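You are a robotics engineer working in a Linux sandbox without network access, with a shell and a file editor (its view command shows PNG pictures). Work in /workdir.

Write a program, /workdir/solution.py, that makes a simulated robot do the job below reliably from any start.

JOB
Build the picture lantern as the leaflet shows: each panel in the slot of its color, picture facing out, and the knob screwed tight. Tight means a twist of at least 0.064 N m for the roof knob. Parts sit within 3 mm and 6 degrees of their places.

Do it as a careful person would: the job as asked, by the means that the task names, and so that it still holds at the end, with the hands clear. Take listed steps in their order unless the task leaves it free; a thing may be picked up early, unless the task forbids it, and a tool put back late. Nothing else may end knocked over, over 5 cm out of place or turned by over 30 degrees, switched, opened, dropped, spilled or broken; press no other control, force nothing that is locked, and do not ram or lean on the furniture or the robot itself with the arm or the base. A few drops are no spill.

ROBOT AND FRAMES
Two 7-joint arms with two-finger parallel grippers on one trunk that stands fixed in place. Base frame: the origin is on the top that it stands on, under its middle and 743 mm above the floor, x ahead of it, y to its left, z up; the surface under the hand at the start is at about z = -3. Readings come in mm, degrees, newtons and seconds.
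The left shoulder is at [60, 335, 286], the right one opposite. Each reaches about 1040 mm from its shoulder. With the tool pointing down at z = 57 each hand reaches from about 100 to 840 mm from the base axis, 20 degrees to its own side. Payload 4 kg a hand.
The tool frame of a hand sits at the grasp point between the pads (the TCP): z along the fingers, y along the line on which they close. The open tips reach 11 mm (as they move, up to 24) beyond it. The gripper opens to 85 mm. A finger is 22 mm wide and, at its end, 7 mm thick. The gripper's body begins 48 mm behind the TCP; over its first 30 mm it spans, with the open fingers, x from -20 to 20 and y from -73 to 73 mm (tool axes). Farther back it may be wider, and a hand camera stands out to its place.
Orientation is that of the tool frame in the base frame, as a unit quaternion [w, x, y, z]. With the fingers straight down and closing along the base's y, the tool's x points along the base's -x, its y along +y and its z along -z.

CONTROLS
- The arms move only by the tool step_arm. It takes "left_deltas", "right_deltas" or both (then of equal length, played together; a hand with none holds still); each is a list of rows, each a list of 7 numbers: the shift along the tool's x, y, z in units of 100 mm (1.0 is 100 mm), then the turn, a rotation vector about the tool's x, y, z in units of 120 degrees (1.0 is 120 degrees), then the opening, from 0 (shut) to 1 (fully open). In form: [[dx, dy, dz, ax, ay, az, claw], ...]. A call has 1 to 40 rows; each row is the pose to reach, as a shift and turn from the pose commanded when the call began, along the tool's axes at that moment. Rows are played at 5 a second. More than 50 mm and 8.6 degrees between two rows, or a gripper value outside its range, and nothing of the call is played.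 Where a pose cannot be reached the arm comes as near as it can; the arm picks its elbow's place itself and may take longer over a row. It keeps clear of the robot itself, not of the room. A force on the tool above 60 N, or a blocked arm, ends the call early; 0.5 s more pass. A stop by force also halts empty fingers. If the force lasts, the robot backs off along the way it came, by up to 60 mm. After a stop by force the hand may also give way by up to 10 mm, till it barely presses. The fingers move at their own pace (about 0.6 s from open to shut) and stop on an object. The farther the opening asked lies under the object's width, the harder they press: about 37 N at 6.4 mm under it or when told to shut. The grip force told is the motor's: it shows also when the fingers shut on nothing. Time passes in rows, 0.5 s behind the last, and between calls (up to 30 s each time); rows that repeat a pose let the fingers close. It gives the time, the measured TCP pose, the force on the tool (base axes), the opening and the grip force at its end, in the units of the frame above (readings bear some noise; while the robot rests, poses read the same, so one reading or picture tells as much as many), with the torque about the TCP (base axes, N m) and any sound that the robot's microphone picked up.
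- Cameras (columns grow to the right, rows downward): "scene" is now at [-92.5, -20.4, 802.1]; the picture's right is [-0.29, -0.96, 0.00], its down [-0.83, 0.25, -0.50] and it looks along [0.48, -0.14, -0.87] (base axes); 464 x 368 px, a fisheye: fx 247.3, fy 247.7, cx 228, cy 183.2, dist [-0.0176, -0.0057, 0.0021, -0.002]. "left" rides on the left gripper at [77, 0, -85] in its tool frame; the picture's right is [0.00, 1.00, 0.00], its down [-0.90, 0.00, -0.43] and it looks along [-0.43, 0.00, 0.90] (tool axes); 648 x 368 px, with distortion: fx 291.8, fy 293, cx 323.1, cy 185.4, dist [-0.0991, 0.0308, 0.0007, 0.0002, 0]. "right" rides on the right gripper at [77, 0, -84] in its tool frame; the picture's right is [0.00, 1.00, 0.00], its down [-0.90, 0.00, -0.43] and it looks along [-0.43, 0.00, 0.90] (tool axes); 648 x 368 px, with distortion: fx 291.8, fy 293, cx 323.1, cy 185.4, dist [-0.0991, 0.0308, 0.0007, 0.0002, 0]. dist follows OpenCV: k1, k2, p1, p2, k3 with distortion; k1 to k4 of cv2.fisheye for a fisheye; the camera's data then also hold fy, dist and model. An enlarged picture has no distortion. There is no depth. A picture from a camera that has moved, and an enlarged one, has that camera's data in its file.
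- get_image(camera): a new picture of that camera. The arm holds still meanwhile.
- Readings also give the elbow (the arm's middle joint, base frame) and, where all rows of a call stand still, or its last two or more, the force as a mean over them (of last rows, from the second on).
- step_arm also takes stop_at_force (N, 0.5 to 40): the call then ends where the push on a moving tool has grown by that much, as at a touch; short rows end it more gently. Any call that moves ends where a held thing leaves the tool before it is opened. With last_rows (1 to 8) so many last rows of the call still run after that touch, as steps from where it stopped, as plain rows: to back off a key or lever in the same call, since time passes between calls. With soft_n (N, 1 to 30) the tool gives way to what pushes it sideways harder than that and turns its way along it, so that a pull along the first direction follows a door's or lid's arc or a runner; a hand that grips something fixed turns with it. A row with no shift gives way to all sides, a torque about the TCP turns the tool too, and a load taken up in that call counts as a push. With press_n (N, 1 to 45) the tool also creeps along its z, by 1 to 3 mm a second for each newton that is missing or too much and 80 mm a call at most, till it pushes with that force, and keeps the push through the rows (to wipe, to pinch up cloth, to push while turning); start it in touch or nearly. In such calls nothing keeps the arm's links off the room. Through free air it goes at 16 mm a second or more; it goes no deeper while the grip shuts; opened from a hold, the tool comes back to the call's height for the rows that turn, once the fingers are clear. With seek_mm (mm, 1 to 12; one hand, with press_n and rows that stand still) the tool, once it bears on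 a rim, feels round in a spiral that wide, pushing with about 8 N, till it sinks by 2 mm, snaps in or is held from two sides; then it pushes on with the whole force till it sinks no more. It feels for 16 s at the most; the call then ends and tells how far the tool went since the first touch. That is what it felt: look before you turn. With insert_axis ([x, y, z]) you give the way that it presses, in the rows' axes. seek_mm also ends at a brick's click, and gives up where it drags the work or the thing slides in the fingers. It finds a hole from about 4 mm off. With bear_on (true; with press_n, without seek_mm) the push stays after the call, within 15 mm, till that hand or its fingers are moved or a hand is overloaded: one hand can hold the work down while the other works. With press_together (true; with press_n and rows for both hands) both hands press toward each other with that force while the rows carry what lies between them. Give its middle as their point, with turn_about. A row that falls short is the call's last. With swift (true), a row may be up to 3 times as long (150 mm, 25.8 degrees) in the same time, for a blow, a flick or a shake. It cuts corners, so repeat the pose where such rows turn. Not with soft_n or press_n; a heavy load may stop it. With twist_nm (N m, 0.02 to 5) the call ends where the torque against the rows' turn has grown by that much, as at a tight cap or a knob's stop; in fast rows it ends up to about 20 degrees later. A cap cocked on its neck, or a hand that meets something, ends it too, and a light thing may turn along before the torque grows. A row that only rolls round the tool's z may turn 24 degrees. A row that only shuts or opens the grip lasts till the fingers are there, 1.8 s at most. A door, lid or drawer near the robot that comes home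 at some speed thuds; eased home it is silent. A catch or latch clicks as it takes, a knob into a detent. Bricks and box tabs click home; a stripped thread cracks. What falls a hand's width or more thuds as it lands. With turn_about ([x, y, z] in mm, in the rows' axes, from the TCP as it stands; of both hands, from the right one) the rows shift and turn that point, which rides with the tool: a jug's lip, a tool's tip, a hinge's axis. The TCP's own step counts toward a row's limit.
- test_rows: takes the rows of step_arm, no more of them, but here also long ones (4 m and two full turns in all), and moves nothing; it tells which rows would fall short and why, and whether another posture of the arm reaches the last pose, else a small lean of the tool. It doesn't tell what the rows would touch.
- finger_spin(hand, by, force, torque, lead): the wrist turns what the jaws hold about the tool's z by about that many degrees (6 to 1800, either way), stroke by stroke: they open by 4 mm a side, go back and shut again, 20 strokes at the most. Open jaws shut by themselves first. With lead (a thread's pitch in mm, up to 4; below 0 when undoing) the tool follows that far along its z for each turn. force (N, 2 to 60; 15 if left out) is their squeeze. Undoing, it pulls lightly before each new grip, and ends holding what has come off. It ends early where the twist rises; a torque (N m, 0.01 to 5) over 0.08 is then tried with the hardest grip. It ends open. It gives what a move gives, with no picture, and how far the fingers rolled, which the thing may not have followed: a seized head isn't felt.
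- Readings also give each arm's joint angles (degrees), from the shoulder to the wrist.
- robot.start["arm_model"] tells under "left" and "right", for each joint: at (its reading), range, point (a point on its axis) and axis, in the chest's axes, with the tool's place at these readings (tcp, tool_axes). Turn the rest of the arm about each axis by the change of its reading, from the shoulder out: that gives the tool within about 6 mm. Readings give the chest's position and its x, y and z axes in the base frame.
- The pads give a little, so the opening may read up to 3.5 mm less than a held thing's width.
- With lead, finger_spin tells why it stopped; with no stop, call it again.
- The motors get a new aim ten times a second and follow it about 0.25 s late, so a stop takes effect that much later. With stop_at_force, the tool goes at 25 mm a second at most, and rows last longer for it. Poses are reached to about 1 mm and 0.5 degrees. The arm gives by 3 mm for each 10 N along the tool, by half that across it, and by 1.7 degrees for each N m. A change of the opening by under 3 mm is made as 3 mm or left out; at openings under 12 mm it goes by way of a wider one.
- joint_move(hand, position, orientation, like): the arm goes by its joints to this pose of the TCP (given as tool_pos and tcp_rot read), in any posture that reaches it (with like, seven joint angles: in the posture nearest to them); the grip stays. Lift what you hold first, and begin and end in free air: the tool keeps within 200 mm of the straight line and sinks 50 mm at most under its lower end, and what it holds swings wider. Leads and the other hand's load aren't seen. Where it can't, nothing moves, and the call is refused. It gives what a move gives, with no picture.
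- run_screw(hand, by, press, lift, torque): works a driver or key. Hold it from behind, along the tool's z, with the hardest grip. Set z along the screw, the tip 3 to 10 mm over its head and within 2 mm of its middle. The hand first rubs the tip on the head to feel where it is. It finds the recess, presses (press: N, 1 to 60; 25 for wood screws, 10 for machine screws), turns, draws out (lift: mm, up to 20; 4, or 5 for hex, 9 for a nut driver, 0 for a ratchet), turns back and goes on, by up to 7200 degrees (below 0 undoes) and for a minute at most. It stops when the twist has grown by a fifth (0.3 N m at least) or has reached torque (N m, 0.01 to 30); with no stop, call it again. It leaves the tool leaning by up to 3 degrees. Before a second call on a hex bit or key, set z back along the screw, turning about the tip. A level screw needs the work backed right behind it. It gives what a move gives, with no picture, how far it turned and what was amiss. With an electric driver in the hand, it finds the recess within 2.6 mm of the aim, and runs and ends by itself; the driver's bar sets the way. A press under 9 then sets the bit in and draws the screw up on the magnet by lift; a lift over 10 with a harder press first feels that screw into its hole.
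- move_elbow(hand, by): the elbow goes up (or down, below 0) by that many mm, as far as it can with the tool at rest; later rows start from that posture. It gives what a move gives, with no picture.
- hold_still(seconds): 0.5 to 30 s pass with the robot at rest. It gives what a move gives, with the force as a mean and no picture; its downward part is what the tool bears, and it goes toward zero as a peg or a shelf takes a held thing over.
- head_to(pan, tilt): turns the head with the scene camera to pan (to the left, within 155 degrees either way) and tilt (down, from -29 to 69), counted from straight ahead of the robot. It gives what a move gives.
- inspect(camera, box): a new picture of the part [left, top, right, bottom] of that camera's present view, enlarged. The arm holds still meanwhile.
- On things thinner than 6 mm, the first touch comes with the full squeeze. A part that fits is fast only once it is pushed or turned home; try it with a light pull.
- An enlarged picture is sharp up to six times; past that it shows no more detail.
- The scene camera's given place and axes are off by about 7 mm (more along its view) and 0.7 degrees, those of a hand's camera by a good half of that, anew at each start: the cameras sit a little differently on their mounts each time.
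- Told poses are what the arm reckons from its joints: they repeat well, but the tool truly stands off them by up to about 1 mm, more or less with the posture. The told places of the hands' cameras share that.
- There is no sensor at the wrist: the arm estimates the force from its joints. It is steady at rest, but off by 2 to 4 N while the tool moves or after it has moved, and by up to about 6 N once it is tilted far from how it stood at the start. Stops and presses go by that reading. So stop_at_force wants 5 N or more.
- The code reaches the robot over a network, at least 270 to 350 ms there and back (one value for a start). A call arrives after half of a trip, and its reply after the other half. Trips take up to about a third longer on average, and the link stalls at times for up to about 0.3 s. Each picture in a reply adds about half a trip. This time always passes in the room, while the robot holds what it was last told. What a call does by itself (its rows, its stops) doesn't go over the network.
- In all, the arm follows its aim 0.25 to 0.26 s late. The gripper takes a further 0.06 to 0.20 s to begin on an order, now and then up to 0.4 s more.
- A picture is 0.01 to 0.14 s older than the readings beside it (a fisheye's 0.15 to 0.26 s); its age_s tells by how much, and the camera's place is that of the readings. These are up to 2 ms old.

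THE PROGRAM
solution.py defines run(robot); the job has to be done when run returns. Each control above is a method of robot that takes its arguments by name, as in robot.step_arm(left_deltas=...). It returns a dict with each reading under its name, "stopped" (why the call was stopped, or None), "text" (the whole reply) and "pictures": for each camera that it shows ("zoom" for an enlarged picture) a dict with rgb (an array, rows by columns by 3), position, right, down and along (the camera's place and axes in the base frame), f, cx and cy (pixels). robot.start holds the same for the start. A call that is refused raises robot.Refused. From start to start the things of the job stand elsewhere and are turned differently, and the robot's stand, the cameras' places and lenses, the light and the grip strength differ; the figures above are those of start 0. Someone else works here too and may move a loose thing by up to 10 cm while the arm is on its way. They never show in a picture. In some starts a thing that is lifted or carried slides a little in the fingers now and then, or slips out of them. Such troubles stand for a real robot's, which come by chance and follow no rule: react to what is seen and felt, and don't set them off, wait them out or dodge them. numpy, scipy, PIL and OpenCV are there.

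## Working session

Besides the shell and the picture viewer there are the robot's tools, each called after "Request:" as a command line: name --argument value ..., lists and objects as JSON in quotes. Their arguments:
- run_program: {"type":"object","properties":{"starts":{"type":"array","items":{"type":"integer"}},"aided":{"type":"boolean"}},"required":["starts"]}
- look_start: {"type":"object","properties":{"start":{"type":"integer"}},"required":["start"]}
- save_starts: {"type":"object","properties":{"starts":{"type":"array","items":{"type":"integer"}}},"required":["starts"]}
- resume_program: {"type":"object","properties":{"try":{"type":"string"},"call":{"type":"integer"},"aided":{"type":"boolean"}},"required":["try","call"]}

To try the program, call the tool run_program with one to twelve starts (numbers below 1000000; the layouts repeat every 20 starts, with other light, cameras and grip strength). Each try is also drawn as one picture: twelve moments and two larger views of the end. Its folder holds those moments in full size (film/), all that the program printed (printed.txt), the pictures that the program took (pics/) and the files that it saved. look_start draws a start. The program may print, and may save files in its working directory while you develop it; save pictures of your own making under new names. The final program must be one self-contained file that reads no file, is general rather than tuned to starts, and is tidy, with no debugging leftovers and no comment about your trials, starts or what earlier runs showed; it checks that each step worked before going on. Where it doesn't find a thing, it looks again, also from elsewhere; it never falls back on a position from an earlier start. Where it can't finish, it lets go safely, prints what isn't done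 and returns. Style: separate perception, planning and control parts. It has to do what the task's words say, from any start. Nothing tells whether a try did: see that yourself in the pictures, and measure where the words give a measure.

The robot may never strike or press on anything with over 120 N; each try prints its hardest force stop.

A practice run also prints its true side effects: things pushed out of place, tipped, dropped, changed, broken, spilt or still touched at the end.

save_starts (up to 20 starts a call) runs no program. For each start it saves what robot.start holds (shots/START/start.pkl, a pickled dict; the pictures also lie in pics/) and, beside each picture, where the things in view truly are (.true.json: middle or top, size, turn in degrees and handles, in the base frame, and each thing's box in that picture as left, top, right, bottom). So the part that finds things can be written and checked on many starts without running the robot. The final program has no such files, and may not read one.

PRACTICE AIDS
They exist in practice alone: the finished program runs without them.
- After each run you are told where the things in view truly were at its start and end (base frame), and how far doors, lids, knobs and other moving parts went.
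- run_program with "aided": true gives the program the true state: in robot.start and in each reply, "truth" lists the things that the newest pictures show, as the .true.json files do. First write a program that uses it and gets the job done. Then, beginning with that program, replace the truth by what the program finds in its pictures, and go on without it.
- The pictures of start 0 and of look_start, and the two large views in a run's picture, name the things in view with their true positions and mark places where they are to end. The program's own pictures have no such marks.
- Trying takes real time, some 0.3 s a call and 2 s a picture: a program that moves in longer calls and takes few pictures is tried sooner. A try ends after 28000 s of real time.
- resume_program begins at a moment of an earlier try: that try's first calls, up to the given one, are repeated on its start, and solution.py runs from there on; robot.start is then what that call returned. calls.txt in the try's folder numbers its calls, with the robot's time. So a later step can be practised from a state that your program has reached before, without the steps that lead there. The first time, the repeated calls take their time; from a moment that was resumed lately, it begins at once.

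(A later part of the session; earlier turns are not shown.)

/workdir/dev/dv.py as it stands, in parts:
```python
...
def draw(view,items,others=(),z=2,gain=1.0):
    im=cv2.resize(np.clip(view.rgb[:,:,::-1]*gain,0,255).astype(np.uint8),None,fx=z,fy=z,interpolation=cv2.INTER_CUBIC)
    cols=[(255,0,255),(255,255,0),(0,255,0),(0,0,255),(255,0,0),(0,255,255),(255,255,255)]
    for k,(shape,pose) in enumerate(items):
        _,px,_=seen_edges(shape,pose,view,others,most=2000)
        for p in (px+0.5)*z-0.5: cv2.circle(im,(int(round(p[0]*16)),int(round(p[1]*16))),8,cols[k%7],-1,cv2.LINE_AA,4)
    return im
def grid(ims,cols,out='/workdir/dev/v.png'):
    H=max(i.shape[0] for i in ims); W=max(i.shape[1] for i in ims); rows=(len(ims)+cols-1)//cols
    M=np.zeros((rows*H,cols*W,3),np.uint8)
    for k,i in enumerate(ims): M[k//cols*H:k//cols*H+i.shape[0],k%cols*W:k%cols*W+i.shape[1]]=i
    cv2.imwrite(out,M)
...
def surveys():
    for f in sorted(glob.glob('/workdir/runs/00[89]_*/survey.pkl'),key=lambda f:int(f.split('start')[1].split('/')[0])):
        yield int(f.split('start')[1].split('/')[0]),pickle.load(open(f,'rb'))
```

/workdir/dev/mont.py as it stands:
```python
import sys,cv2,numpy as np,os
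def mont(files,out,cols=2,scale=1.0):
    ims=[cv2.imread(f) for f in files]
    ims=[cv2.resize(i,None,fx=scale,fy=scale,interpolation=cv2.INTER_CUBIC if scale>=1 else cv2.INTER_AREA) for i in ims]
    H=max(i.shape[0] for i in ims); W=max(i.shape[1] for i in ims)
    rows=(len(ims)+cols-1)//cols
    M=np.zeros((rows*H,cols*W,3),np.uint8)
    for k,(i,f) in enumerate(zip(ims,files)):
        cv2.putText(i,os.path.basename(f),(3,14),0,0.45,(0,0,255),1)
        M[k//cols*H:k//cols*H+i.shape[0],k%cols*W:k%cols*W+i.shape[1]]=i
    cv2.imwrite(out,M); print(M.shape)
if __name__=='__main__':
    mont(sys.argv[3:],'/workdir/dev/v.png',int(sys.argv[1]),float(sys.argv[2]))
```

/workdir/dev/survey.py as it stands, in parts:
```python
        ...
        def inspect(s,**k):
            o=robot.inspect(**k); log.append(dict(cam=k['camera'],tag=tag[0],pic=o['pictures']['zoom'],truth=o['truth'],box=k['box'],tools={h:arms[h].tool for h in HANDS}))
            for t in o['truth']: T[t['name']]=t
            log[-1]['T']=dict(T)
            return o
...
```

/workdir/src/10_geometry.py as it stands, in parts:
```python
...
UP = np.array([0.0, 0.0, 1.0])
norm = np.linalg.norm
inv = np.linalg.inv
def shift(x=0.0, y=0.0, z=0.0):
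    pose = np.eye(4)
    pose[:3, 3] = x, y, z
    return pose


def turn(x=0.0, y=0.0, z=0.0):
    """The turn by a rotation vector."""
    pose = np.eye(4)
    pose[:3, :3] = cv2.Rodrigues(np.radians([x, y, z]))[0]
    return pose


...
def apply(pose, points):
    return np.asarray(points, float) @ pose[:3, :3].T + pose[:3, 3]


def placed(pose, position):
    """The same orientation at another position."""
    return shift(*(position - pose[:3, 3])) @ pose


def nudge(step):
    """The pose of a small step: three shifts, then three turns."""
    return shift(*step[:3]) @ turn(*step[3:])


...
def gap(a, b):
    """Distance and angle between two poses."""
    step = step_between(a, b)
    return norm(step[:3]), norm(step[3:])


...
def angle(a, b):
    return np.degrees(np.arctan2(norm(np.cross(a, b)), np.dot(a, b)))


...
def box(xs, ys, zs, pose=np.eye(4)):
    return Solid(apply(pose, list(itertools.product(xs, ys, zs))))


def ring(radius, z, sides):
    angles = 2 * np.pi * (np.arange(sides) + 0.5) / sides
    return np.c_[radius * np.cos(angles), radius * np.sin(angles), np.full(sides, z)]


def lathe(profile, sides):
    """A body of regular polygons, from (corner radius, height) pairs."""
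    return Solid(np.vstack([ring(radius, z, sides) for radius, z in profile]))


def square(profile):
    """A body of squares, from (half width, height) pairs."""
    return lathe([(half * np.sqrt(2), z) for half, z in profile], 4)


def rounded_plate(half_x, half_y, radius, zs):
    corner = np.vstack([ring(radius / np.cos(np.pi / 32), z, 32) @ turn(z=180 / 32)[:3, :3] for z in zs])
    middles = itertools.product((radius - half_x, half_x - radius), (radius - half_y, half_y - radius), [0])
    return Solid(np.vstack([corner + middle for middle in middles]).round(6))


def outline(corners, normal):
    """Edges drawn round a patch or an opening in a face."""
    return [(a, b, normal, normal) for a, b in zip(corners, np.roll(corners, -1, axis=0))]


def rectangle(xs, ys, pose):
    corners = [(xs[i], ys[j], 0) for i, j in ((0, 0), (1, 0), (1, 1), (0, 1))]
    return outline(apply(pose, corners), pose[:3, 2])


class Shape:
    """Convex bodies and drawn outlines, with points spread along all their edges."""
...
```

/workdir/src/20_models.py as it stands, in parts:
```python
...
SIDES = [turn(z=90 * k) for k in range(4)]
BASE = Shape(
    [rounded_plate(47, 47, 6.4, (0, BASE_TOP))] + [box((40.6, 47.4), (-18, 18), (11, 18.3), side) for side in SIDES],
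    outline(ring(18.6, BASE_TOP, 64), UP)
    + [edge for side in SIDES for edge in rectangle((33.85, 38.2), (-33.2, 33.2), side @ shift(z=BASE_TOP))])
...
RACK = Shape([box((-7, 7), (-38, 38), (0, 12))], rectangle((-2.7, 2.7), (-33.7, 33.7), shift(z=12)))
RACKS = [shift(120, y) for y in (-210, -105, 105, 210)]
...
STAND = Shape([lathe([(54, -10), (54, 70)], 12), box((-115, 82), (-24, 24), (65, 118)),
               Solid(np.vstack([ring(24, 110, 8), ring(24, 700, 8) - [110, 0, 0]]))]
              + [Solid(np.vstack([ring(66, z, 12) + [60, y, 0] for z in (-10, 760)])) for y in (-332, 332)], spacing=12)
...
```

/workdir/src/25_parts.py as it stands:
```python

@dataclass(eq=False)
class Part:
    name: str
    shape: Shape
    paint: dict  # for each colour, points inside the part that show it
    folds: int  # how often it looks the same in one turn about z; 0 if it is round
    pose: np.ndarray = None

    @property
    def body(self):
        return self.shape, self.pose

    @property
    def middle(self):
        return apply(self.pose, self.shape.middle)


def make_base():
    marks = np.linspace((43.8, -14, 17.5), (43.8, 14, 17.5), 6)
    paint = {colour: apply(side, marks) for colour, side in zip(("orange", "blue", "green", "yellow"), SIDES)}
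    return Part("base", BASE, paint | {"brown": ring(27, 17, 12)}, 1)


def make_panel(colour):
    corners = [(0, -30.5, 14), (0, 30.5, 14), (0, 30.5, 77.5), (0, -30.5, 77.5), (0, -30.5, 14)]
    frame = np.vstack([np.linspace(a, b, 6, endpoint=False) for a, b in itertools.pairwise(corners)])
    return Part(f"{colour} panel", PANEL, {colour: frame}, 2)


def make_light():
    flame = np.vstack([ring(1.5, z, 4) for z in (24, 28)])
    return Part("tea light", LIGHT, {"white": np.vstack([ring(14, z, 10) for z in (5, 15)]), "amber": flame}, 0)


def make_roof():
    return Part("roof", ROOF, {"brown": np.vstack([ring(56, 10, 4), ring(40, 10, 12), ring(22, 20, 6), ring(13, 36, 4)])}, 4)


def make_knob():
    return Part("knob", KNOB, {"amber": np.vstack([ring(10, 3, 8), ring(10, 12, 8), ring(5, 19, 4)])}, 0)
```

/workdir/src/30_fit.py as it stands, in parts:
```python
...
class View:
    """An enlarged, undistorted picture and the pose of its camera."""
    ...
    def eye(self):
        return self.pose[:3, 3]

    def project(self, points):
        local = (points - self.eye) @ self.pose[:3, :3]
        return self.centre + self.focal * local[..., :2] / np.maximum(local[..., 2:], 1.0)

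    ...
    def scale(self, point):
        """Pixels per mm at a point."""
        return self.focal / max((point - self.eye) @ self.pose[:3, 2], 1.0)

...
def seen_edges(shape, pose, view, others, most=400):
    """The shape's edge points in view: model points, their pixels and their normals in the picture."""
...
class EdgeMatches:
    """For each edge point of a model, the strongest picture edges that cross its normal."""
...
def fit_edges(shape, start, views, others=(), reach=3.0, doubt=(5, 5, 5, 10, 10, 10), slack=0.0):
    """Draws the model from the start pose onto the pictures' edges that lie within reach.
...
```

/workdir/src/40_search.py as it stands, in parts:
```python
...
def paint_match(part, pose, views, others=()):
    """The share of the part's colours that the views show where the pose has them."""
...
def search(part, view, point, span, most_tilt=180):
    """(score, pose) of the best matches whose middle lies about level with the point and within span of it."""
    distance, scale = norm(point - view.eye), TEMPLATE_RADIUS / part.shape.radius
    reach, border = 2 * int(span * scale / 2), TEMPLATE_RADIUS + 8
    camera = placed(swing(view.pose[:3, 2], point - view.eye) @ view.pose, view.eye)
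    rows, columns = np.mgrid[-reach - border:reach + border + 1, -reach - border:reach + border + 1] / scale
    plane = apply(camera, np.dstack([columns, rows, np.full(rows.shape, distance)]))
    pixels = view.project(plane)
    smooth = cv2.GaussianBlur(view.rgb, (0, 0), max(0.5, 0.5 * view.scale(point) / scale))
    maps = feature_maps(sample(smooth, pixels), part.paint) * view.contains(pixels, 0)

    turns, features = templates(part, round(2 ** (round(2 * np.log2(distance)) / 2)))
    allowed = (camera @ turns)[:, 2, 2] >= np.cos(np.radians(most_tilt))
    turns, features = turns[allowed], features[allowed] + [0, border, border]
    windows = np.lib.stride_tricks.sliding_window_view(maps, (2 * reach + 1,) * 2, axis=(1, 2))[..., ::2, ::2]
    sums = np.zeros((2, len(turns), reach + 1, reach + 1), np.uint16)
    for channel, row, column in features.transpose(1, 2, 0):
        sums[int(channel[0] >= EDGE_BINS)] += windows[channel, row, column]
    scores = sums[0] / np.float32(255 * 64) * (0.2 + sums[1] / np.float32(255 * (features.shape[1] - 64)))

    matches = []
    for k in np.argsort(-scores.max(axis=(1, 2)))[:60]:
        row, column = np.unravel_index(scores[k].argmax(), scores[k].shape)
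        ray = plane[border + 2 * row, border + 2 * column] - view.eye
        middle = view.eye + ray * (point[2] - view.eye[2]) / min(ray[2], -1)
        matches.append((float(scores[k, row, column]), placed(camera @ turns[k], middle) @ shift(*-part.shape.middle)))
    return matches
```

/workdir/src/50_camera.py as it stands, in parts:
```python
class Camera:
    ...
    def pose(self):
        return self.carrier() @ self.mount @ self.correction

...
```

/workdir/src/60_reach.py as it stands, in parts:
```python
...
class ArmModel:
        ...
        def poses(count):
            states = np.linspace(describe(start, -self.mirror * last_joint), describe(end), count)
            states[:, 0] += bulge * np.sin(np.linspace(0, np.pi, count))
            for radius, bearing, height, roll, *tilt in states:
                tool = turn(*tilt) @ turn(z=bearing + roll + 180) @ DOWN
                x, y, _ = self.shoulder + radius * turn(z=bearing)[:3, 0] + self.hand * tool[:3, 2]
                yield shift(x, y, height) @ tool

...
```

View /workdir/dev/v.png

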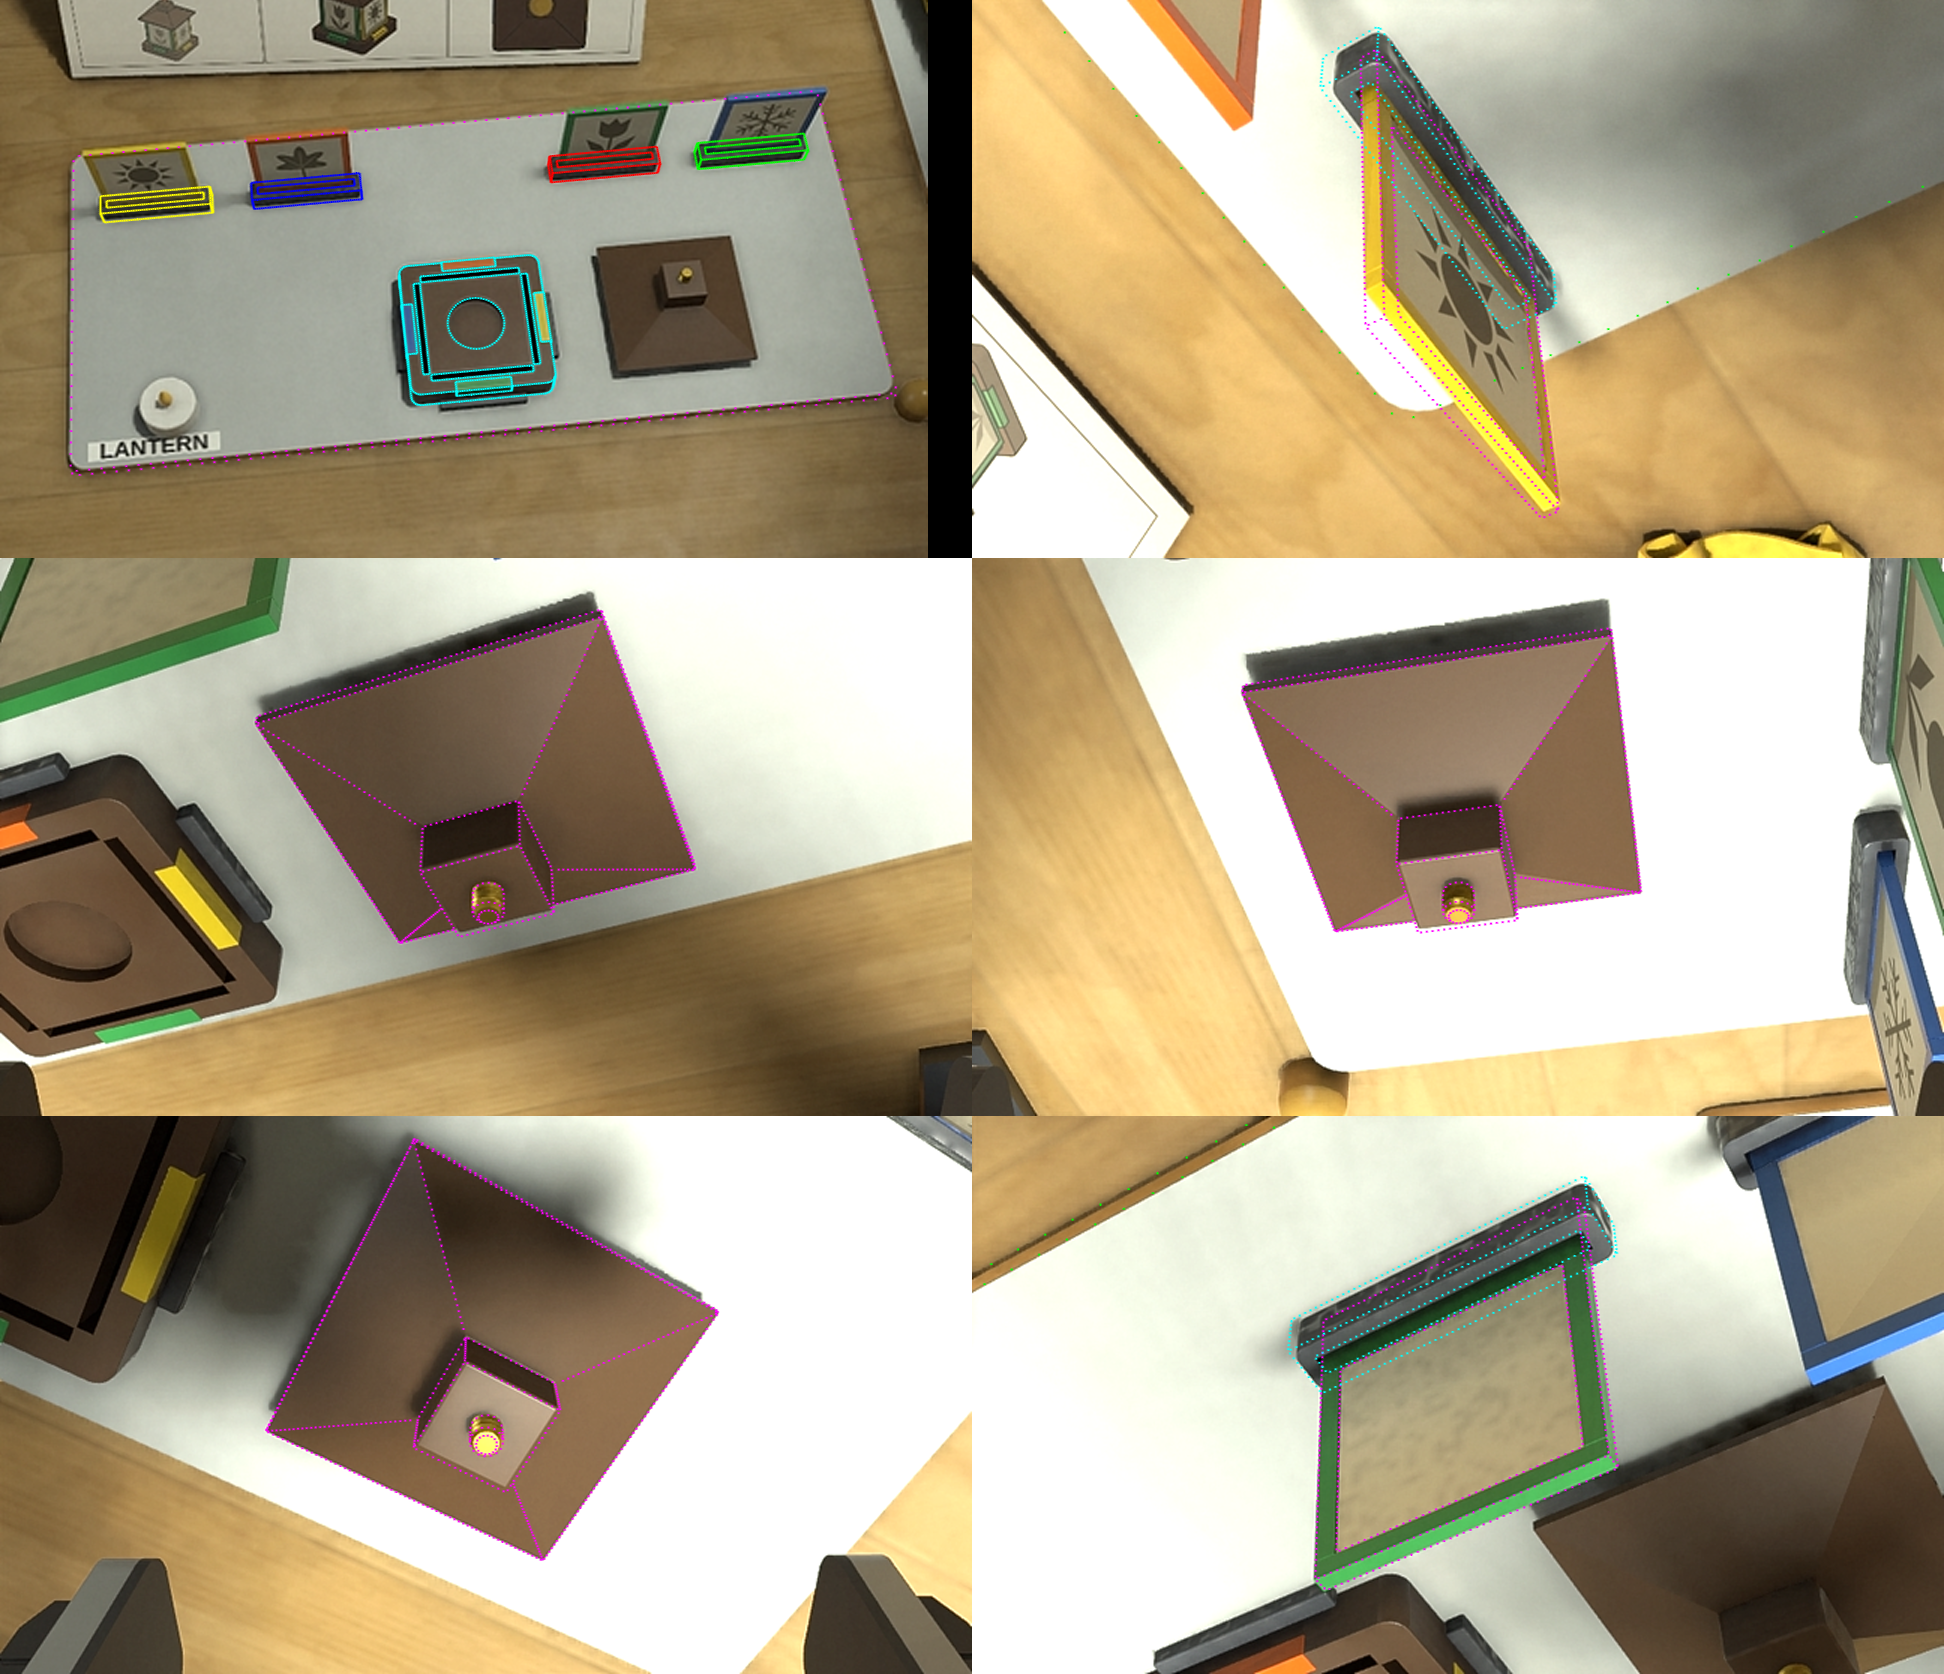

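```bash
cd /workdir/dev; cat > dims2.py <<'E'
from dv import *
import inspect
K=pickle.load(open('cal2.pkl','rb'))
def dflt(f): return {k:v.default for k,v in inspect.signature(f).parameters.items()}
def panel(w=33,h=80,t=2,fw=5,ft=5,fb=19):
    return Shape([box((-t,t),(-w,w),(0,h))],[e for side in SIDES[::2] for e in rectangle((ft-h,-fb),(fw-w,w-fw),side@shift(t)@turn(y=90))])
def roof(e=46,z0=9,z1=11.5,pz=30,ph=13.2,b=13,bz=45,sr=3.9,sz=53,sc=1):
    return Shape([square([(e,z0),(e,z1),(ph,pz)]),square([(b,pz),(b,bz)]),lathe([(sr,bz),(sr,sz-sc),(sr-sc,sz)],16)])
def light(r=18,h=19,c=0.7,fr=4.6,fz=24,f0=2.6,f2=2.9,fz2=31.2):
    return Shape([lathe([(r-c,0),(r,c),(r,h-c),(r-c,h)],48),lathe([(f0,h),(fr,fz),(f2,fz2),(0.6,37)],16)])
def knob(r=13,h=12,r1=11.5,z1=18,r2=5.5,z2=23,top=24):
    return Shape([lathe([(r,0),(r,h),(r1,z1),(r2,z2),(0.3,top)],12)],spacing=0.8)
rng=np.random.default_rng(0)
def multi(sh,p,vs,oth,n=12,doubt=(5,5,5,10,10,10),sd=(2,2,2,2,2,2)):
    f=max((fit_edges(sh,p@nudge(rng.normal(size=6)*sd),vs,oth,reach=3,doubt=doubt) for _ in range(n)),key=lambda f:f.support); return f
def tune(make,obs,free,name,doubt):
    pars=dflt(make); poses=[o[1] for o in obs]
    def score(pp,upd=False):
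        sh=make(**pp); s=0; sup=[]
        for i,(v,_,oth,B) in enumerate(obs):
            f=fit_edges(sh,poses[i],[v],oth,reach=1,doubt=doubt); sup.append((round(f.support,2),round(float((inv(B)@f.pose)[2,3]),1)))
            if upd: poses[i]=f.pose
            m=EdgeMatches(v,*seen_edges(sh,f.pose,v,oth,3000),8); sc=v.scale(f.pose[:3,3])
            for b in (0.6,0.5*sc): s+=(m.clarity*np.exp(-0.5*(m.offsets/b)**2)).max(1).mean()
        if upd: print(sup)
        return s
    best=score(pars,True)
    for st in (1,0.5,0.2):
        for k in free.split():
            for d in (st,-st):
                while True:
                    q=dict(pars); q[k]=round(q[k]+d,2); s=score(q) if q[k]>0 else 0
                    if s>best: best,pars=s,q
                    else: break
    print(name,pars); score(pars,True)
    return [draw(v,[(make(**pars),p)],oth,z=3,gain=1.3) for (v,_,oth,_),p in zip(obs,poses)]
obs={k:[] for k in 'panel roof light knob'.split()}
for s,d in surveys():
    if s not in (11,13,14,3,0): continue
    for l in d['log']:
        if l['cam']=='scene' or l['tag']=='cal': continue
        c,B=K[s][l['cam']]; v=View(l['pic'],c); t=l['T'][l['tag']]; kind=l['tag'].split()[-1]
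        if kind=='panel':
            if s in (3,0): continue
            p=placed(B@turn(y=3),np.array(t['centre']))@shift(z=-40); rk=[(RACK,min((B@r for r in RACKS),key=lambda r:gap(r,p)[0]))]
            obs[kind].append((v,multi(panel(),p,[v],rk,20).pose,rk,B))
        elif t['tilt']==0 and abs(t['foot_top_z'][0]-B[2,3])<3:
            p=shift(*t['centre'][:2],B[2,3])@turn(z=t['yaw'])
            obs[kind].append((v,multi(globals()[kind](),p,[v],[],8,(3,3,.5,.2,.2,10),(1,1,0,0,0,1 if kind=='roof' else 10)).pose,[],B))
ims=tune(panel,obs['panel'],'t fw ft fb','panel',(3,3,3,3,3,3)); grid([i[:,450:1500] for i in ims[:4]],2)
tune(roof,obs['roof'],'z0 z1 pz ph b bz sr sz sc','roof',(3,3,.3,.2,.2,3))
tune(light,obs['light'],'r h c fr fz f0 f2 fz2','light',(3,3,.1,.2,.2,3))
tune(knob,obs['knob'],'r h r1 z1 r2 z2 top','knob',(3,3,.1,.2,.2,10))
E
python dims2.py; python mont.py 1 0.75 v.png
```

```text
[(0.96, -0.4), (0.98, -0.9), (0.96, -0.3), (0.75, -0.6), (0.82, 2.2), (0.95, -0.3), (0.94, -0.7), (0.58, 9.8), (0.95, -0.8), (0.98, -0.7), (0.84, -1.1), (0.81, -1.0)]
panel {'w': 33, 'h': 80, 't': 2, 'fw': 5, 'ft': 4.7, 'fb': 16.5}
[(0.96, -1.1), (0.98, -0.2), (0.97, -0.7), (0.77, -1.4), (0.86, 2.3), (0.96, -1.0), (0.96, -0.7), (0.62, 11.1), (0.95, -1.4), (0.98, -0.1), (0.88, -1.1), (0.82, -1.8)]
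[(0.62, 0.1), (0.74, 0.4), (0.7, 0.3), (0.75, 0.4), (0.83, 0.1), (0.71, 0.3), (0.67, 0.3), (0.67, 0.3), (0.6, 0.2), (0.62, -0.0), (0.75, 0.0), (0.62, 0.1)]
roof {'e': 46, 'z0': 8.7, 'z1': 11.7, 'pz': 29, 'ph': 12.9, 'b': 12.7, 'bz': 44.5, 'sr': 3.9, 'sz': 53, 'sc': 1}
[(0.67, 0.2), (0.8, 0.4), (0.74, 0.2), (0.78, 0.4), (0.88, 0.2), (0.76, 0.2), (0.68, 0.4), (0.74, 0.3), (0.65, 0.1), (0.63, 0.0), (0.8, 0.0), (0.66, 0.1)]
[(0.62, -0.2), (0.67, -0.1), (0.69, 0.2), (0.77, -0.3), (0.79, -0.3), (0.82, -0.2), (0.78, -0.3), (0.77, -0.3), (0.75, -0.1), (0.55, 0.1), (0.68, 0.1), (0.81, -0.3)]
light {'r': 18, 'h': 18.5, 'c': 0.2, 'fr': 4.4, 'fz': 24.6, 'f0': 2.6, 'f2': 2.9, 'fz2': 31.5}
[(0.71, -0.2), (0.77, -0.1), (0.78, 0.3), (0.7, -0.2), (0.77, -0.3), (0.81, -0.1), (0.76, -0.3), (0.78, -0.3), (0.8, -0.0), (0.66, 0.1), (0.74, 0.1), (0.76, -0.3)]
[(0.65, -0.7), (0.58, -0.4), (0.74, -0.5), (0.64, -0.3), (0.62, -0.4), (0.65, -0.3), (0.58, -0.5), (0.63, -0.5), (0.63, -0.2)]
knob {'r': 13, 'h': 11.8, 'r1': 11.3, 'z1': 17.7, 'r2': 5.7, 'z2': 23, 'top': 24}
[(0.93, -0.7), (0.83, -0.5), (0.96, -0.5), (0.88, -0.3), (0.8, -0.4), (0.85, -0.3), (0.78, -0.5), (0.88, -0.5), (0.83, -0.2)]
(1674, 1575, 3)
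```

View /workdir/dev/v.png

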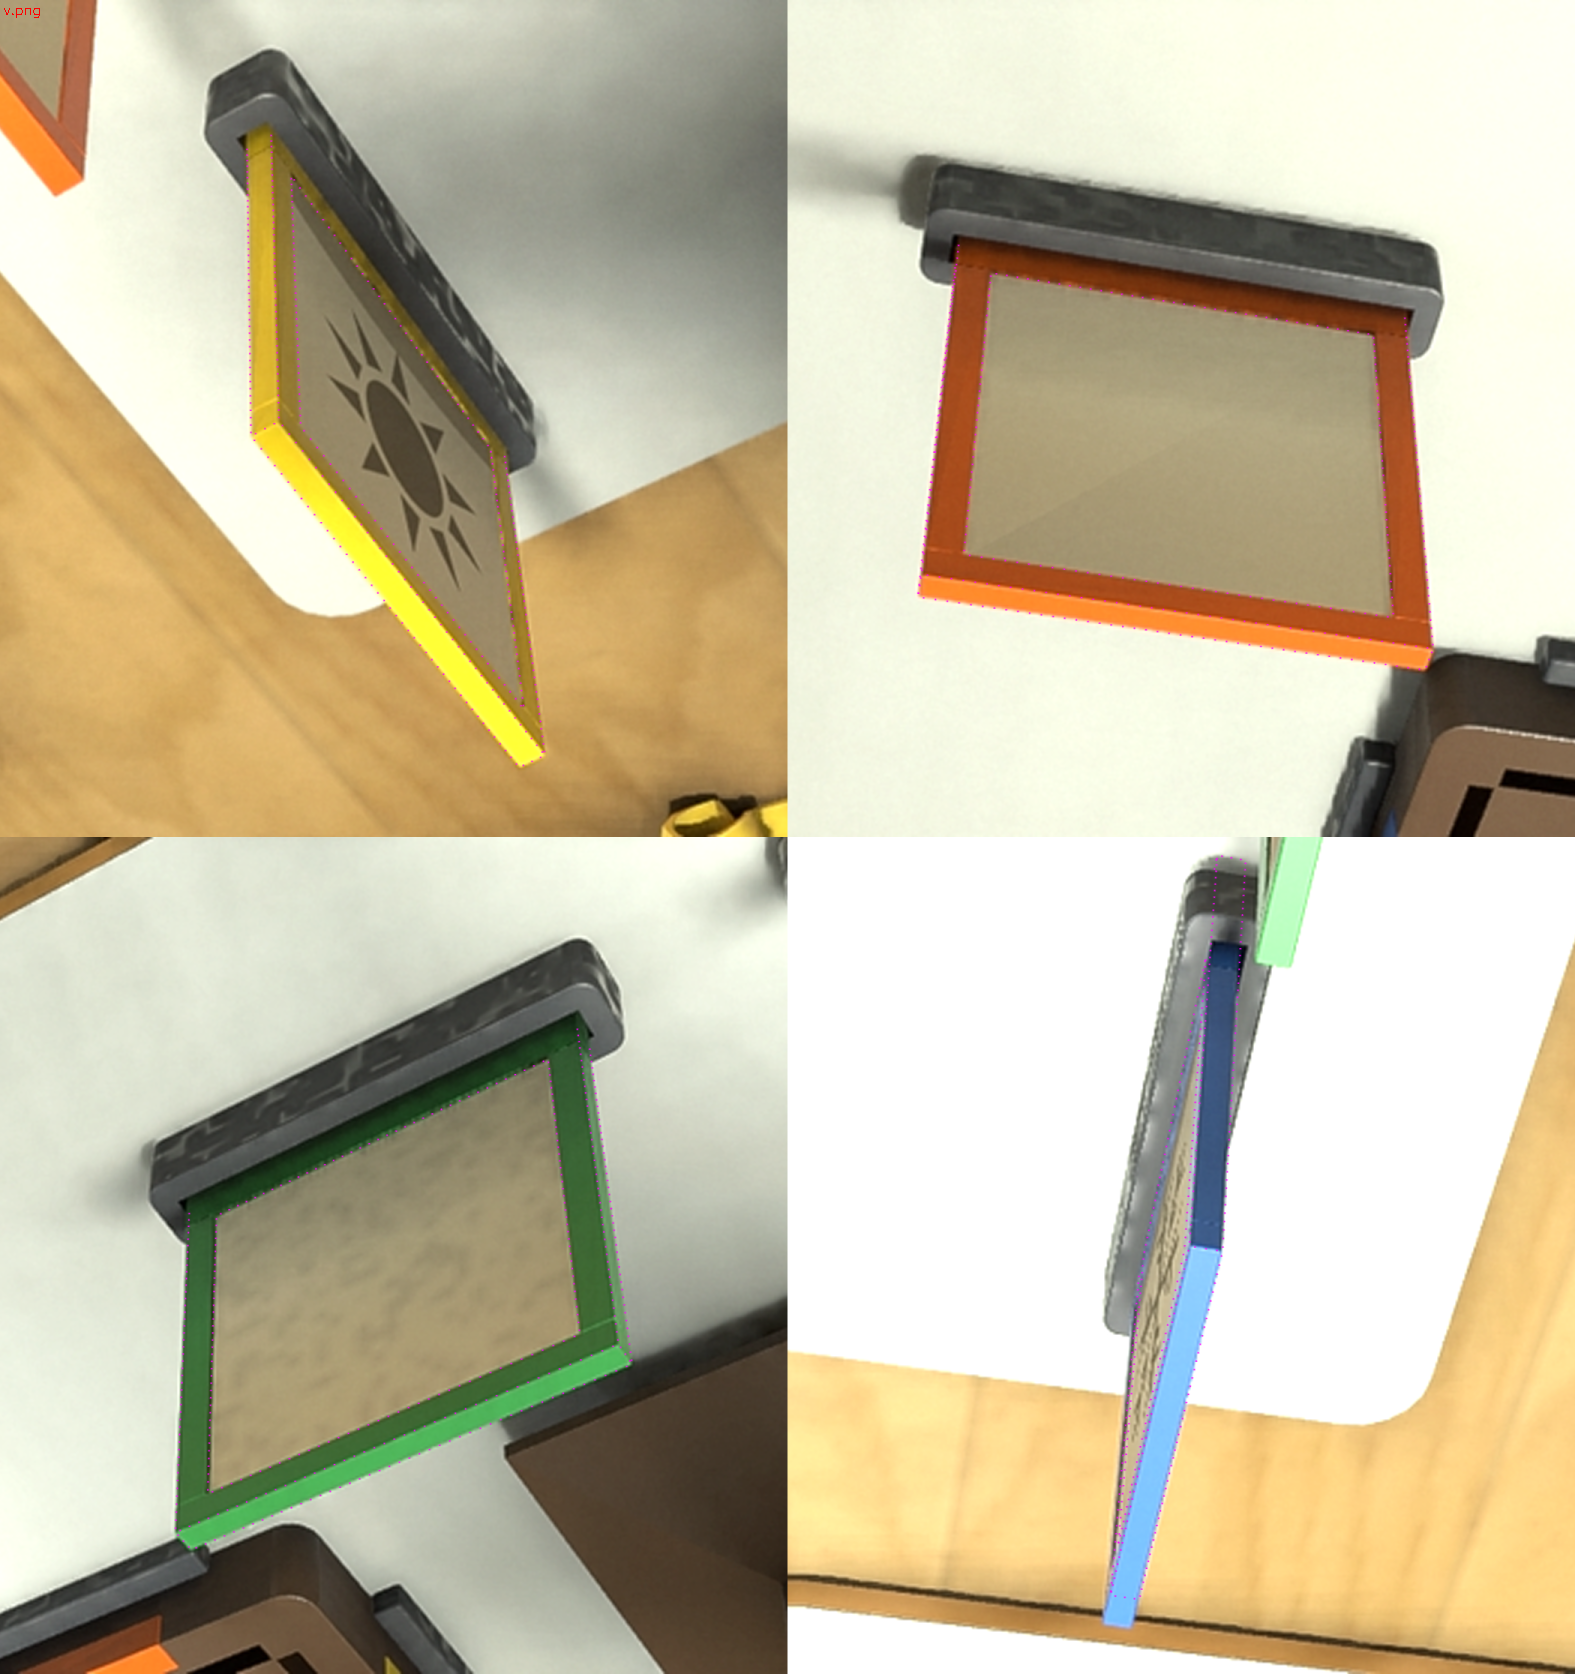

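```bash
cd /workdir; python - <<'E'
s=open('src/20_models.py').read()
a=s.index('RACK = '); b=s.index('TABLE = ')
s=s[:a]+'''RACK = Shape([rounded_plate(6.6, 37.6, 3, (0, 10))], rectangle((-2.6, 2.6), (-33.6, 33.6), shift(z=10)))
RACKS = [shift(120, y) for y in (-210, -105, 105, 210)]
BOARD = Shape([box((-70, 170), (-270, 270), (-8, 0))], spacing=8)
PANEL = Shape([box((-2, 2), (-33, 33), (0, 80))],
              [edge for side in SIDES[::2] for edge in rectangle((-75, -16.5), (-28, 28), side @ shift(2) @ turn(y=90))])
LIGHT = Shape([lathe([(18, 0), (18, 18.3)], 48), lathe([(2.6, 18.3), (4.4, 24.5), (2.9, 31.3), (0.6, 37)], 16)])
ROOF = Shape([square([(29.5, 0), (33.5, 6), (33.5, 9)]), square([(46, 9), (46, 12), (12.7, 29.4)]),
              square([(12.7, 29), (12.7, 44.8)]), lathe([(3.9, 44.8), (3.9, 52), (2.9, 53)], 16)])
KNOB = Shape([lathe([(13, 0), (13, 11.5), (11.3, 17.4), (5.7, 22.7), (0.3, 23.7)], 12)],
             outline(ring(4.3, 0, 16), -UP), spacing=0.8)

'''+s[b:]
open('src/20_models.py','w').write(s)
E
cd dev; cat >> dv.py <<'E'
PARTS={'lantern base':make_base(),'battery tea light':make_light(),'lantern roof':make_roof(),'roof knob':make_knob(),'tulip panel':make_panel('green'),'sun panel':make_panel('yellow'),'leaf panel':make_panel('orange'),'snowflake panel':make_panel('blue')}
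E
cat > t6.py <<'E'
from dv import *
out={}
for s,d in surveys():
    if s%2!=int(sys.argv[1]): continue
    T=d['log'][-1]['T']; z=T['lantern base']['centre'][2]-9; r=[]
    for n,p in PARTS.items():
        t0=time.time(); ms=[]
        for l,sg in zip(d['log'][:2],(1,-1)):
            v=View(l['pic'])
            for x in (50,220,390):
                for y in (85,255,425): ms+=search(p,v,np.array([x,y*sg,z+min(20,p.shape.middle[2])]),95,14 if 'base' in n else 180)
        ms.sort(key=lambda m:-m[0]); c=v.project(np.array(T[n]['centre'])); near=[norm(v.project(apply(m[1],p.shape.middle))-c)/v.scale(np.array(T[n]['centre']))<p.shape.radius for m in ms]
        good=max([m[0] for m,k in zip(ms,near) if k],default=0); bad=max([m for m,k in zip(ms,near) if not k],key=lambda m:m[0])
        r.append(f"{p.name.split()[0][:5]} {good:.2f}/{bad[0]:.2f}"+(f"{apply(bad[1],p.shape.middle)[:2].round()}" if bad[0]>good else '')+(f" t{time.time()-t0:.1f}" if s<1 else ''))
    print(s,' | '.join(r),flush=True)
E
export OMP_NUM_THREADS=1 OPENBLAS_NUM_THREADS=1; python t6.py 0 > o0.txt & python t6.py 1 > o1.txt; wait; cat o0.txt o1.txt
```

```text
Still running in the background as job /tmp/bash_jobs.1000/501193fc894c (pid 2284).
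```

```bash
cd /workdir/dev; cat o0.txt o1.txt; free -m; top -bn1 | head -12 | tail -6
```

```text
0 base 0.80/0.27 t1.8 | tea 0.71/0.43 t6.1 | roof 0.59/0.68[292. -45.] t4.9 | knob 0.71/0.53 t13.3 | green 0.81/0.54 t15.2 | yello 0.83/0.82 t15.5 | orang 0.82/0.54 t15.3 | blue 0.79/0.42 t16.0
4 base 0.76/0.25 | tea 0.55/0.50 | roof 0.54/0.68[262. 126.] | knob 0.60/0.49 | green 0.77/0.60 | yello 0.78/0.88[ 448. -221.] | orang 0.79/0.78 | blue 0.55/0.44
8 base 0.76/0.23 | tea 0.60/0.42 | roof 0.60/0.68[211.  47.] | knob 0.40/0.48[292. 409.] | green 0.73/0.56 | yello 0.82/0.85[ 415. -310.] | orang 0.83/0.45 | blue 0.79/0.44
10 base 0.82/0.22 | tea 0.79/0.48 | roof 0.59/0.68[252.  39.] | knob 0.64/0.53 | green 0.84/0.50 | yello 0.84/0.85[ 456. -324.] | orang 0.82/0.52 | blue 0.76/0.42
14 base 0.69/0.29 | tea 0.64/0.44 | roof 0.66/0.65 | knob 0.50/0.52[312. 383.] | green 0.68/0.52 | yello 0.81/0.87[ 496. -350.] | orang 0.81/0.47 | blue 0.74/0.41
16 base 0.66/0.23 | tea 0.60/0.52 | roof 0.57/0.53 | knob 0.46/0.47[394. 316.] | green 0.75/0.55 | yello 0.73/0.84[ 287. -512.] | orang 0.57/0.34 | blue 0.68/0.47
3 base 0.75/0.26 | tea 0.71/0.51 | roof 0.64/0.67[252. 103.] | knob 0.65/0.61 | green 0.74/0.64 | yello 0.76/0.85[ 353. -280.] | orang 0.80/0.49 | blue 0.83/0.42
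9 base 0.78/0.25 | tea 0.72/0.50 | roof 0.69/0.66 | knob 0.62/0.47 | green 0.76/0.67 | yello 0.78/0.85[ 416. -214.] | orang 0.76/0.50 | blue 0.72/0.43
11 base 0.77/0.24 | tea 0.69/0.45 | roof 0.64/0.64[285. -36.] | knob 0.37/0.49[337. 357.] | green 0.78/0.53 | yello 0.81/0.85[ 499. -390.] | orang 0.71/0.50 | blue 0.72/0.39
13 base 0.81/0.28 | tea 0.64/0.51 | roof 0.67/0.67 | knob 0.53/0.49 | green 0.80/0.58 | yello 0.82/0.84[ 336. -518.] | orang 0.82/0.51 | blue 0.61/0.42
17 base 0.80/0.22 | tea 0.63/0.48 | roof 0.65/0.69[271. -18.] | knob 0.44/0.51[323. 371.] | green 0.75/0.54 | yello 0.74/0.85[ 510. -367.] | orang 0.80/0.51 | blue 0.78/0.43
19 base 0.77/0.26 | tea 0.63/0.49 | roof 0.68/0.65 | knob 0.68/0.47 | green 0.73/0.56 | yello 0.78/0.87[ 506. -224.] | orang 0.78/0.49 | blue 0.67/0.40
               total        used        free      shared  buff/cache   available
Mem:            3984         729        3136          13         341        3255
Swap:              0           0           0
  PID USER      PR  NI    VIRT    RES    SHR S  %CPU  %MEM     TIME+ COMMAND
 2289 agent     20   0  848952 462368  54772 R  99.3  11.3   9:44.27 python3.13
    1 root      10 -10   64960  13120  10116 S   0.0   0.3   0:10.06 process_a+
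    2 root      20   0       0      0      0 S   0.0   0.0   0:00.00 kthreadd
    3 root      20   0       0      0      0 S   0.0   0.0   0:00.00 pool_work+
    4 root       0 -20       0      0      0 I   0.0   0.0   0:00.00 kworker/R+
```

```bash
cd /workdir; kill -- -$(cat /tmp/bash_jobs.1000/501193fc894c/pid); python - <<'E'
s=open('src/40_search.py').read()
s=s.replace('''    scores = sums[0] / np.float32(255 * 64) * (0.2 + sums[1] / np.float32(255 * (features.shape[1] - 64)))
''','''    scores = sums[0] // 80 * (50 + sums[1] // (features.shape[1] - 64))
''').replace("float(scores[k, row, column])","scores[k, row, column] / 52000")
s+='''

@dataclass
class Sighting:
    pose: np.ndarray
    edges: float
    paint: float

    @property
    def merit(self):
        return self.edges * (0.4 + 0.6 * self.paint)


def best_fit(part, starts, views, others, doubt=(5, 5, 5, 10, 10, 10), slack=0.0, retries=12):
    """The best of the fits from the start poses and from poses strewn round the best one."""
    def attempt(start, reach):
        fit = fit_edges(part.shape, start, views, others, reach, doubt, slack)
        return Sighting(fit.pose, fit.support, paint_match(part, fit.pose, views, others))

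    best = max((attempt(start, 2 + part.shape.radius / 20) for start in starts), key=lambda s: s.merit)
    middle = shift(*part.shape.middle)
    spread = np.minimum(np.repeat([1.6, 110 / part.shape.radius], 3), np.array(doubt) / 2)
    for step in np.random.default_rng(0).normal(size=(retries, 6)) * spread:
        if best.edges > 0.93:
            break
        best = max(best, attempt(best.pose @ middle @ nudge(step) @ inv(middle), 2.0), key=lambda s: s.merit)
    return best
'''
open('src/40_search.py','w').write(s)
E
cd dev; cat >> dv.py <<'E'
def corrected(K,s,l):
    if l['cam']=='scene':
        t,p=K[s]['scene_fit']; return View(l['pic'],inv(t)@K[s]['left'][1]@inv(p)@t)
    return View(l['pic'],K[s][l['cam']][0])
E
cat > t7.py <<'E'
from dv import *
K=pickle.load(open('cal2.pkl','rb')); stats={}; poses={}
for s,d in surveys():
    if s%2!=int(sys.argv[1]): continue
    T=d['log'][-1]['T']; B=K[s]['left'][1]; r=[]
    for n in ('battery tea light','lantern roof','roof knob'):
        p=PARTS[n]; L=[l for l in d['log'] if l['tag']==n]; vs=[corrected(K,s,l) for l in L]; c=np.array(T[n]['centre']); t0=time.time()
        oth=[(BASE,B),(STAND,np.eye(4)),(BOARD,B@shift(z=-1.5))]
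        single=[best_fit(p,[m[1] for m in search(p,v,c,20)[:8]],[v],oth,retries=0) for v in vs[:3]]
        hv=[v for v,l in zip(vs,L) if l['cam']!='scene'][:2]
        f=best_fit(p,[q.pose for q in single],hv,oth,slack=0.2); poses[s,n]=f.pose
        r.append(f"{n[-4:]} "+' '.join(f'{q.edges:.2f},{q.paint:.1f},{angle(q.pose[:3,2],UP):.0f}' for q in single)+f" => {f.edges:.2f},{f.paint:.1f} e{norm(apply(f.pose,p.shape.middle)-c):.1f} t{angle(f.pose[:3,2],UP):.0f}/{T[n]['tilt']}")
    print(s,' | '.join(r),flush=True)
pickle.dump(poses,open(f'poses{sys.argv[1]}.pkl','wb'))
E
export OMP_NUM_THREADS=1 OPENBLAS_NUM_THREADS=1; time (python t7.py 0 > o0.txt & python t7.py 1 > o1.txt; wait); cat o0.txt o1.txt
```

```text
0 ight 0.94,0.9,0 0.69,0.6,1 0.78,0.8,1 => 0.78,0.7 e1.6 t0/0 | roof 0.77,0.9,11 0.73,0.9,11 0.88,0.9,11 => 0.75,0.9 e1.7 t11/11 | knob 0.91,0.9,4 0.92,1.0,2 0.80,0.9,4 => 0.91,0.9 e0.8 t1/0
4 ight 0.91,0.9,20 0.68,0.7,21 0.82,0.7,22 => 0.77,0.7 e2.7 t22/21 | roof 0.74,1.0,1 0.80,0.9,0 0.83,1.0,0 => 0.80,1.0 e2.4 t0/0 | knob 0.96,1.0,23 0.92,0.9,25 0.93,1.0,24 => 0.95,0.9 e2.8 t24/24
8 ight 0.92,0.9,1 0.74,0.8,1 0.87,0.8,0 => 0.66,0.8 e2.7 t1/0 | roof 0.76,0.9,0 0.87,1.0,0 0.75,1.0,0 => 0.81,1.0 e1.1 t0/0 | knob 0.83,0.8,48 0.82,0.9,4 0.75,0.9,5 => 0.82,0.9 e2.3 t2/0
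10 ight 0.81,0.7,164 0.73,0.8,25 0.92,0.9,24 => 0.84,0.9 e1.0 t24/23 | roof 0.83,0.9,10 0.74,0.9,10 0.87,0.9,10 => 0.74,1.0 e0.8 t10/10 | knob 0.95,1.0,48 0.93,1.0,0 0.93,0.9,3 => 0.93,1.0 e0.9 t0/0
14 ight 0.91,0.9,0 0.36,0.7,146 0.78,0.9,1 => 0.72,0.8 e0.2 t0/0 | roof 0.83,0.9,0 0.61,0.9,0 0.82,1.0,0 => 0.72,1.0 e0.8 t0/0 | knob 0.94,0.8,78 0.86,0.9,90 0.92,0.9,89 => 0.89,1.0 e1.1 t90/90
16 ight 0.91,0.8,0 0.68,0.7,0 0.79,0.8,1 => 0.78,0.8 e0.8 t0/0 | roof 0.80,0.8,8 0.77,0.9,8 0.85,0.7,8 => 0.81,0.8 e0.6 t8/8 | knob 0.90,0.7,2 0.97,0.6,2 0.93,0.6,1 => 0.96,0.6 e0.6 t2/0
18 ight 0.91,0.9,0 0.69,0.8,1 0.67,0.8,1 => 0.80,0.8 e2.7 t2/0 | roof 0.80,0.9,0 0.82,0.8,0 0.83,0.9,0 => 0.80,0.9 e0.5 t0/0 | knob 0.94,0.9,0 0.88,1.0,5 0.89,0.9,2 => 0.91,1.0 e0.5 t2/0
3 ight 0.90,1.0,27 0.76,0.9,26 0.79,0.9,27 => 0.83,0.9 e1.3 t26/27 | roof 0.80,1.0,0 0.67,0.9,0 0.80,0.9,0 => 0.73,0.9 e0.5 t0/0 | knob 0.92,0.9,11 0.88,0.9,0 0.85,0.9,4 => 0.88,0.9 e0.3 t2/0
9 ight 0.92,1.0,0 0.84,0.9,0 0.88,0.9,1 => 0.86,0.9 e1.1 t0/0 | roof 0.84,1.0,0 0.00,0.0,4 0.00,0.0,4 => 0.00,0.0 e5.2 t0/0 | knob 0.97,1.0,84 0.97,0.9,139 0.96,1.0,140 => 0.94,1.0 e0.8 t140/140
11 ight 0.91,1.0,1 0.71,0.9,0 0.81,0.9,1 => 0.75,0.9 e1.0 t0/0 | roof 0.79,0.9,0 0.77,0.9,0 0.89,0.9,0 => 0.81,1.0 e0.5 t0/0 | knob 0.83,0.9,2 0.87,0.9,1 0.89,0.9,0 => 0.88,0.9 e0.7 t1/0
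13 ight 0.91,0.9,0 0.74,0.8,0 0.80,0.8,0 => 0.82,0.8 e0.7 t0/0 | roof 0.80,1.0,0 0.70,0.9,0 0.76,0.9,0 => 0.73,0.9 e1.1 t0/0 | knob 0.93,0.9,1 0.82,0.8,5 0.91,0.8,0 => 0.90,0.8 e1.1 t1/0
17 ight 0.92,1.0,16 0.59,0.7,16 0.72,0.9,16 => 0.69,0.8 e1.3 t16/17 | roof 0.79,1.0,0 0.77,1.0,0 0.86,1.0,0 => 0.76,1.0 e1.5 t0/0 | knob 0.86,0.8,38 0.81,0.9,90 0.89,0.9,90 => 0.85,0.9 e2.0 t90/90
19 ight 0.85,0.9,17 0.81,0.8,16 0.81,0.8,17 => 0.85,0.8 e0.7 t16/17 | roof 0.82,1.0,15 0.89,0.9,15 0.83,0.9,15 => 0.81,1.0 e1.5 t15/15 | knob 0.96,0.8,9 0.89,0.9,1 0.95,0.9,3 => 0.92,0.9 e0.8 t1/0bash: kill: (-2284) - No such process

real	0m17.990s
user	0m32.694s
sys	0m0.328s
```

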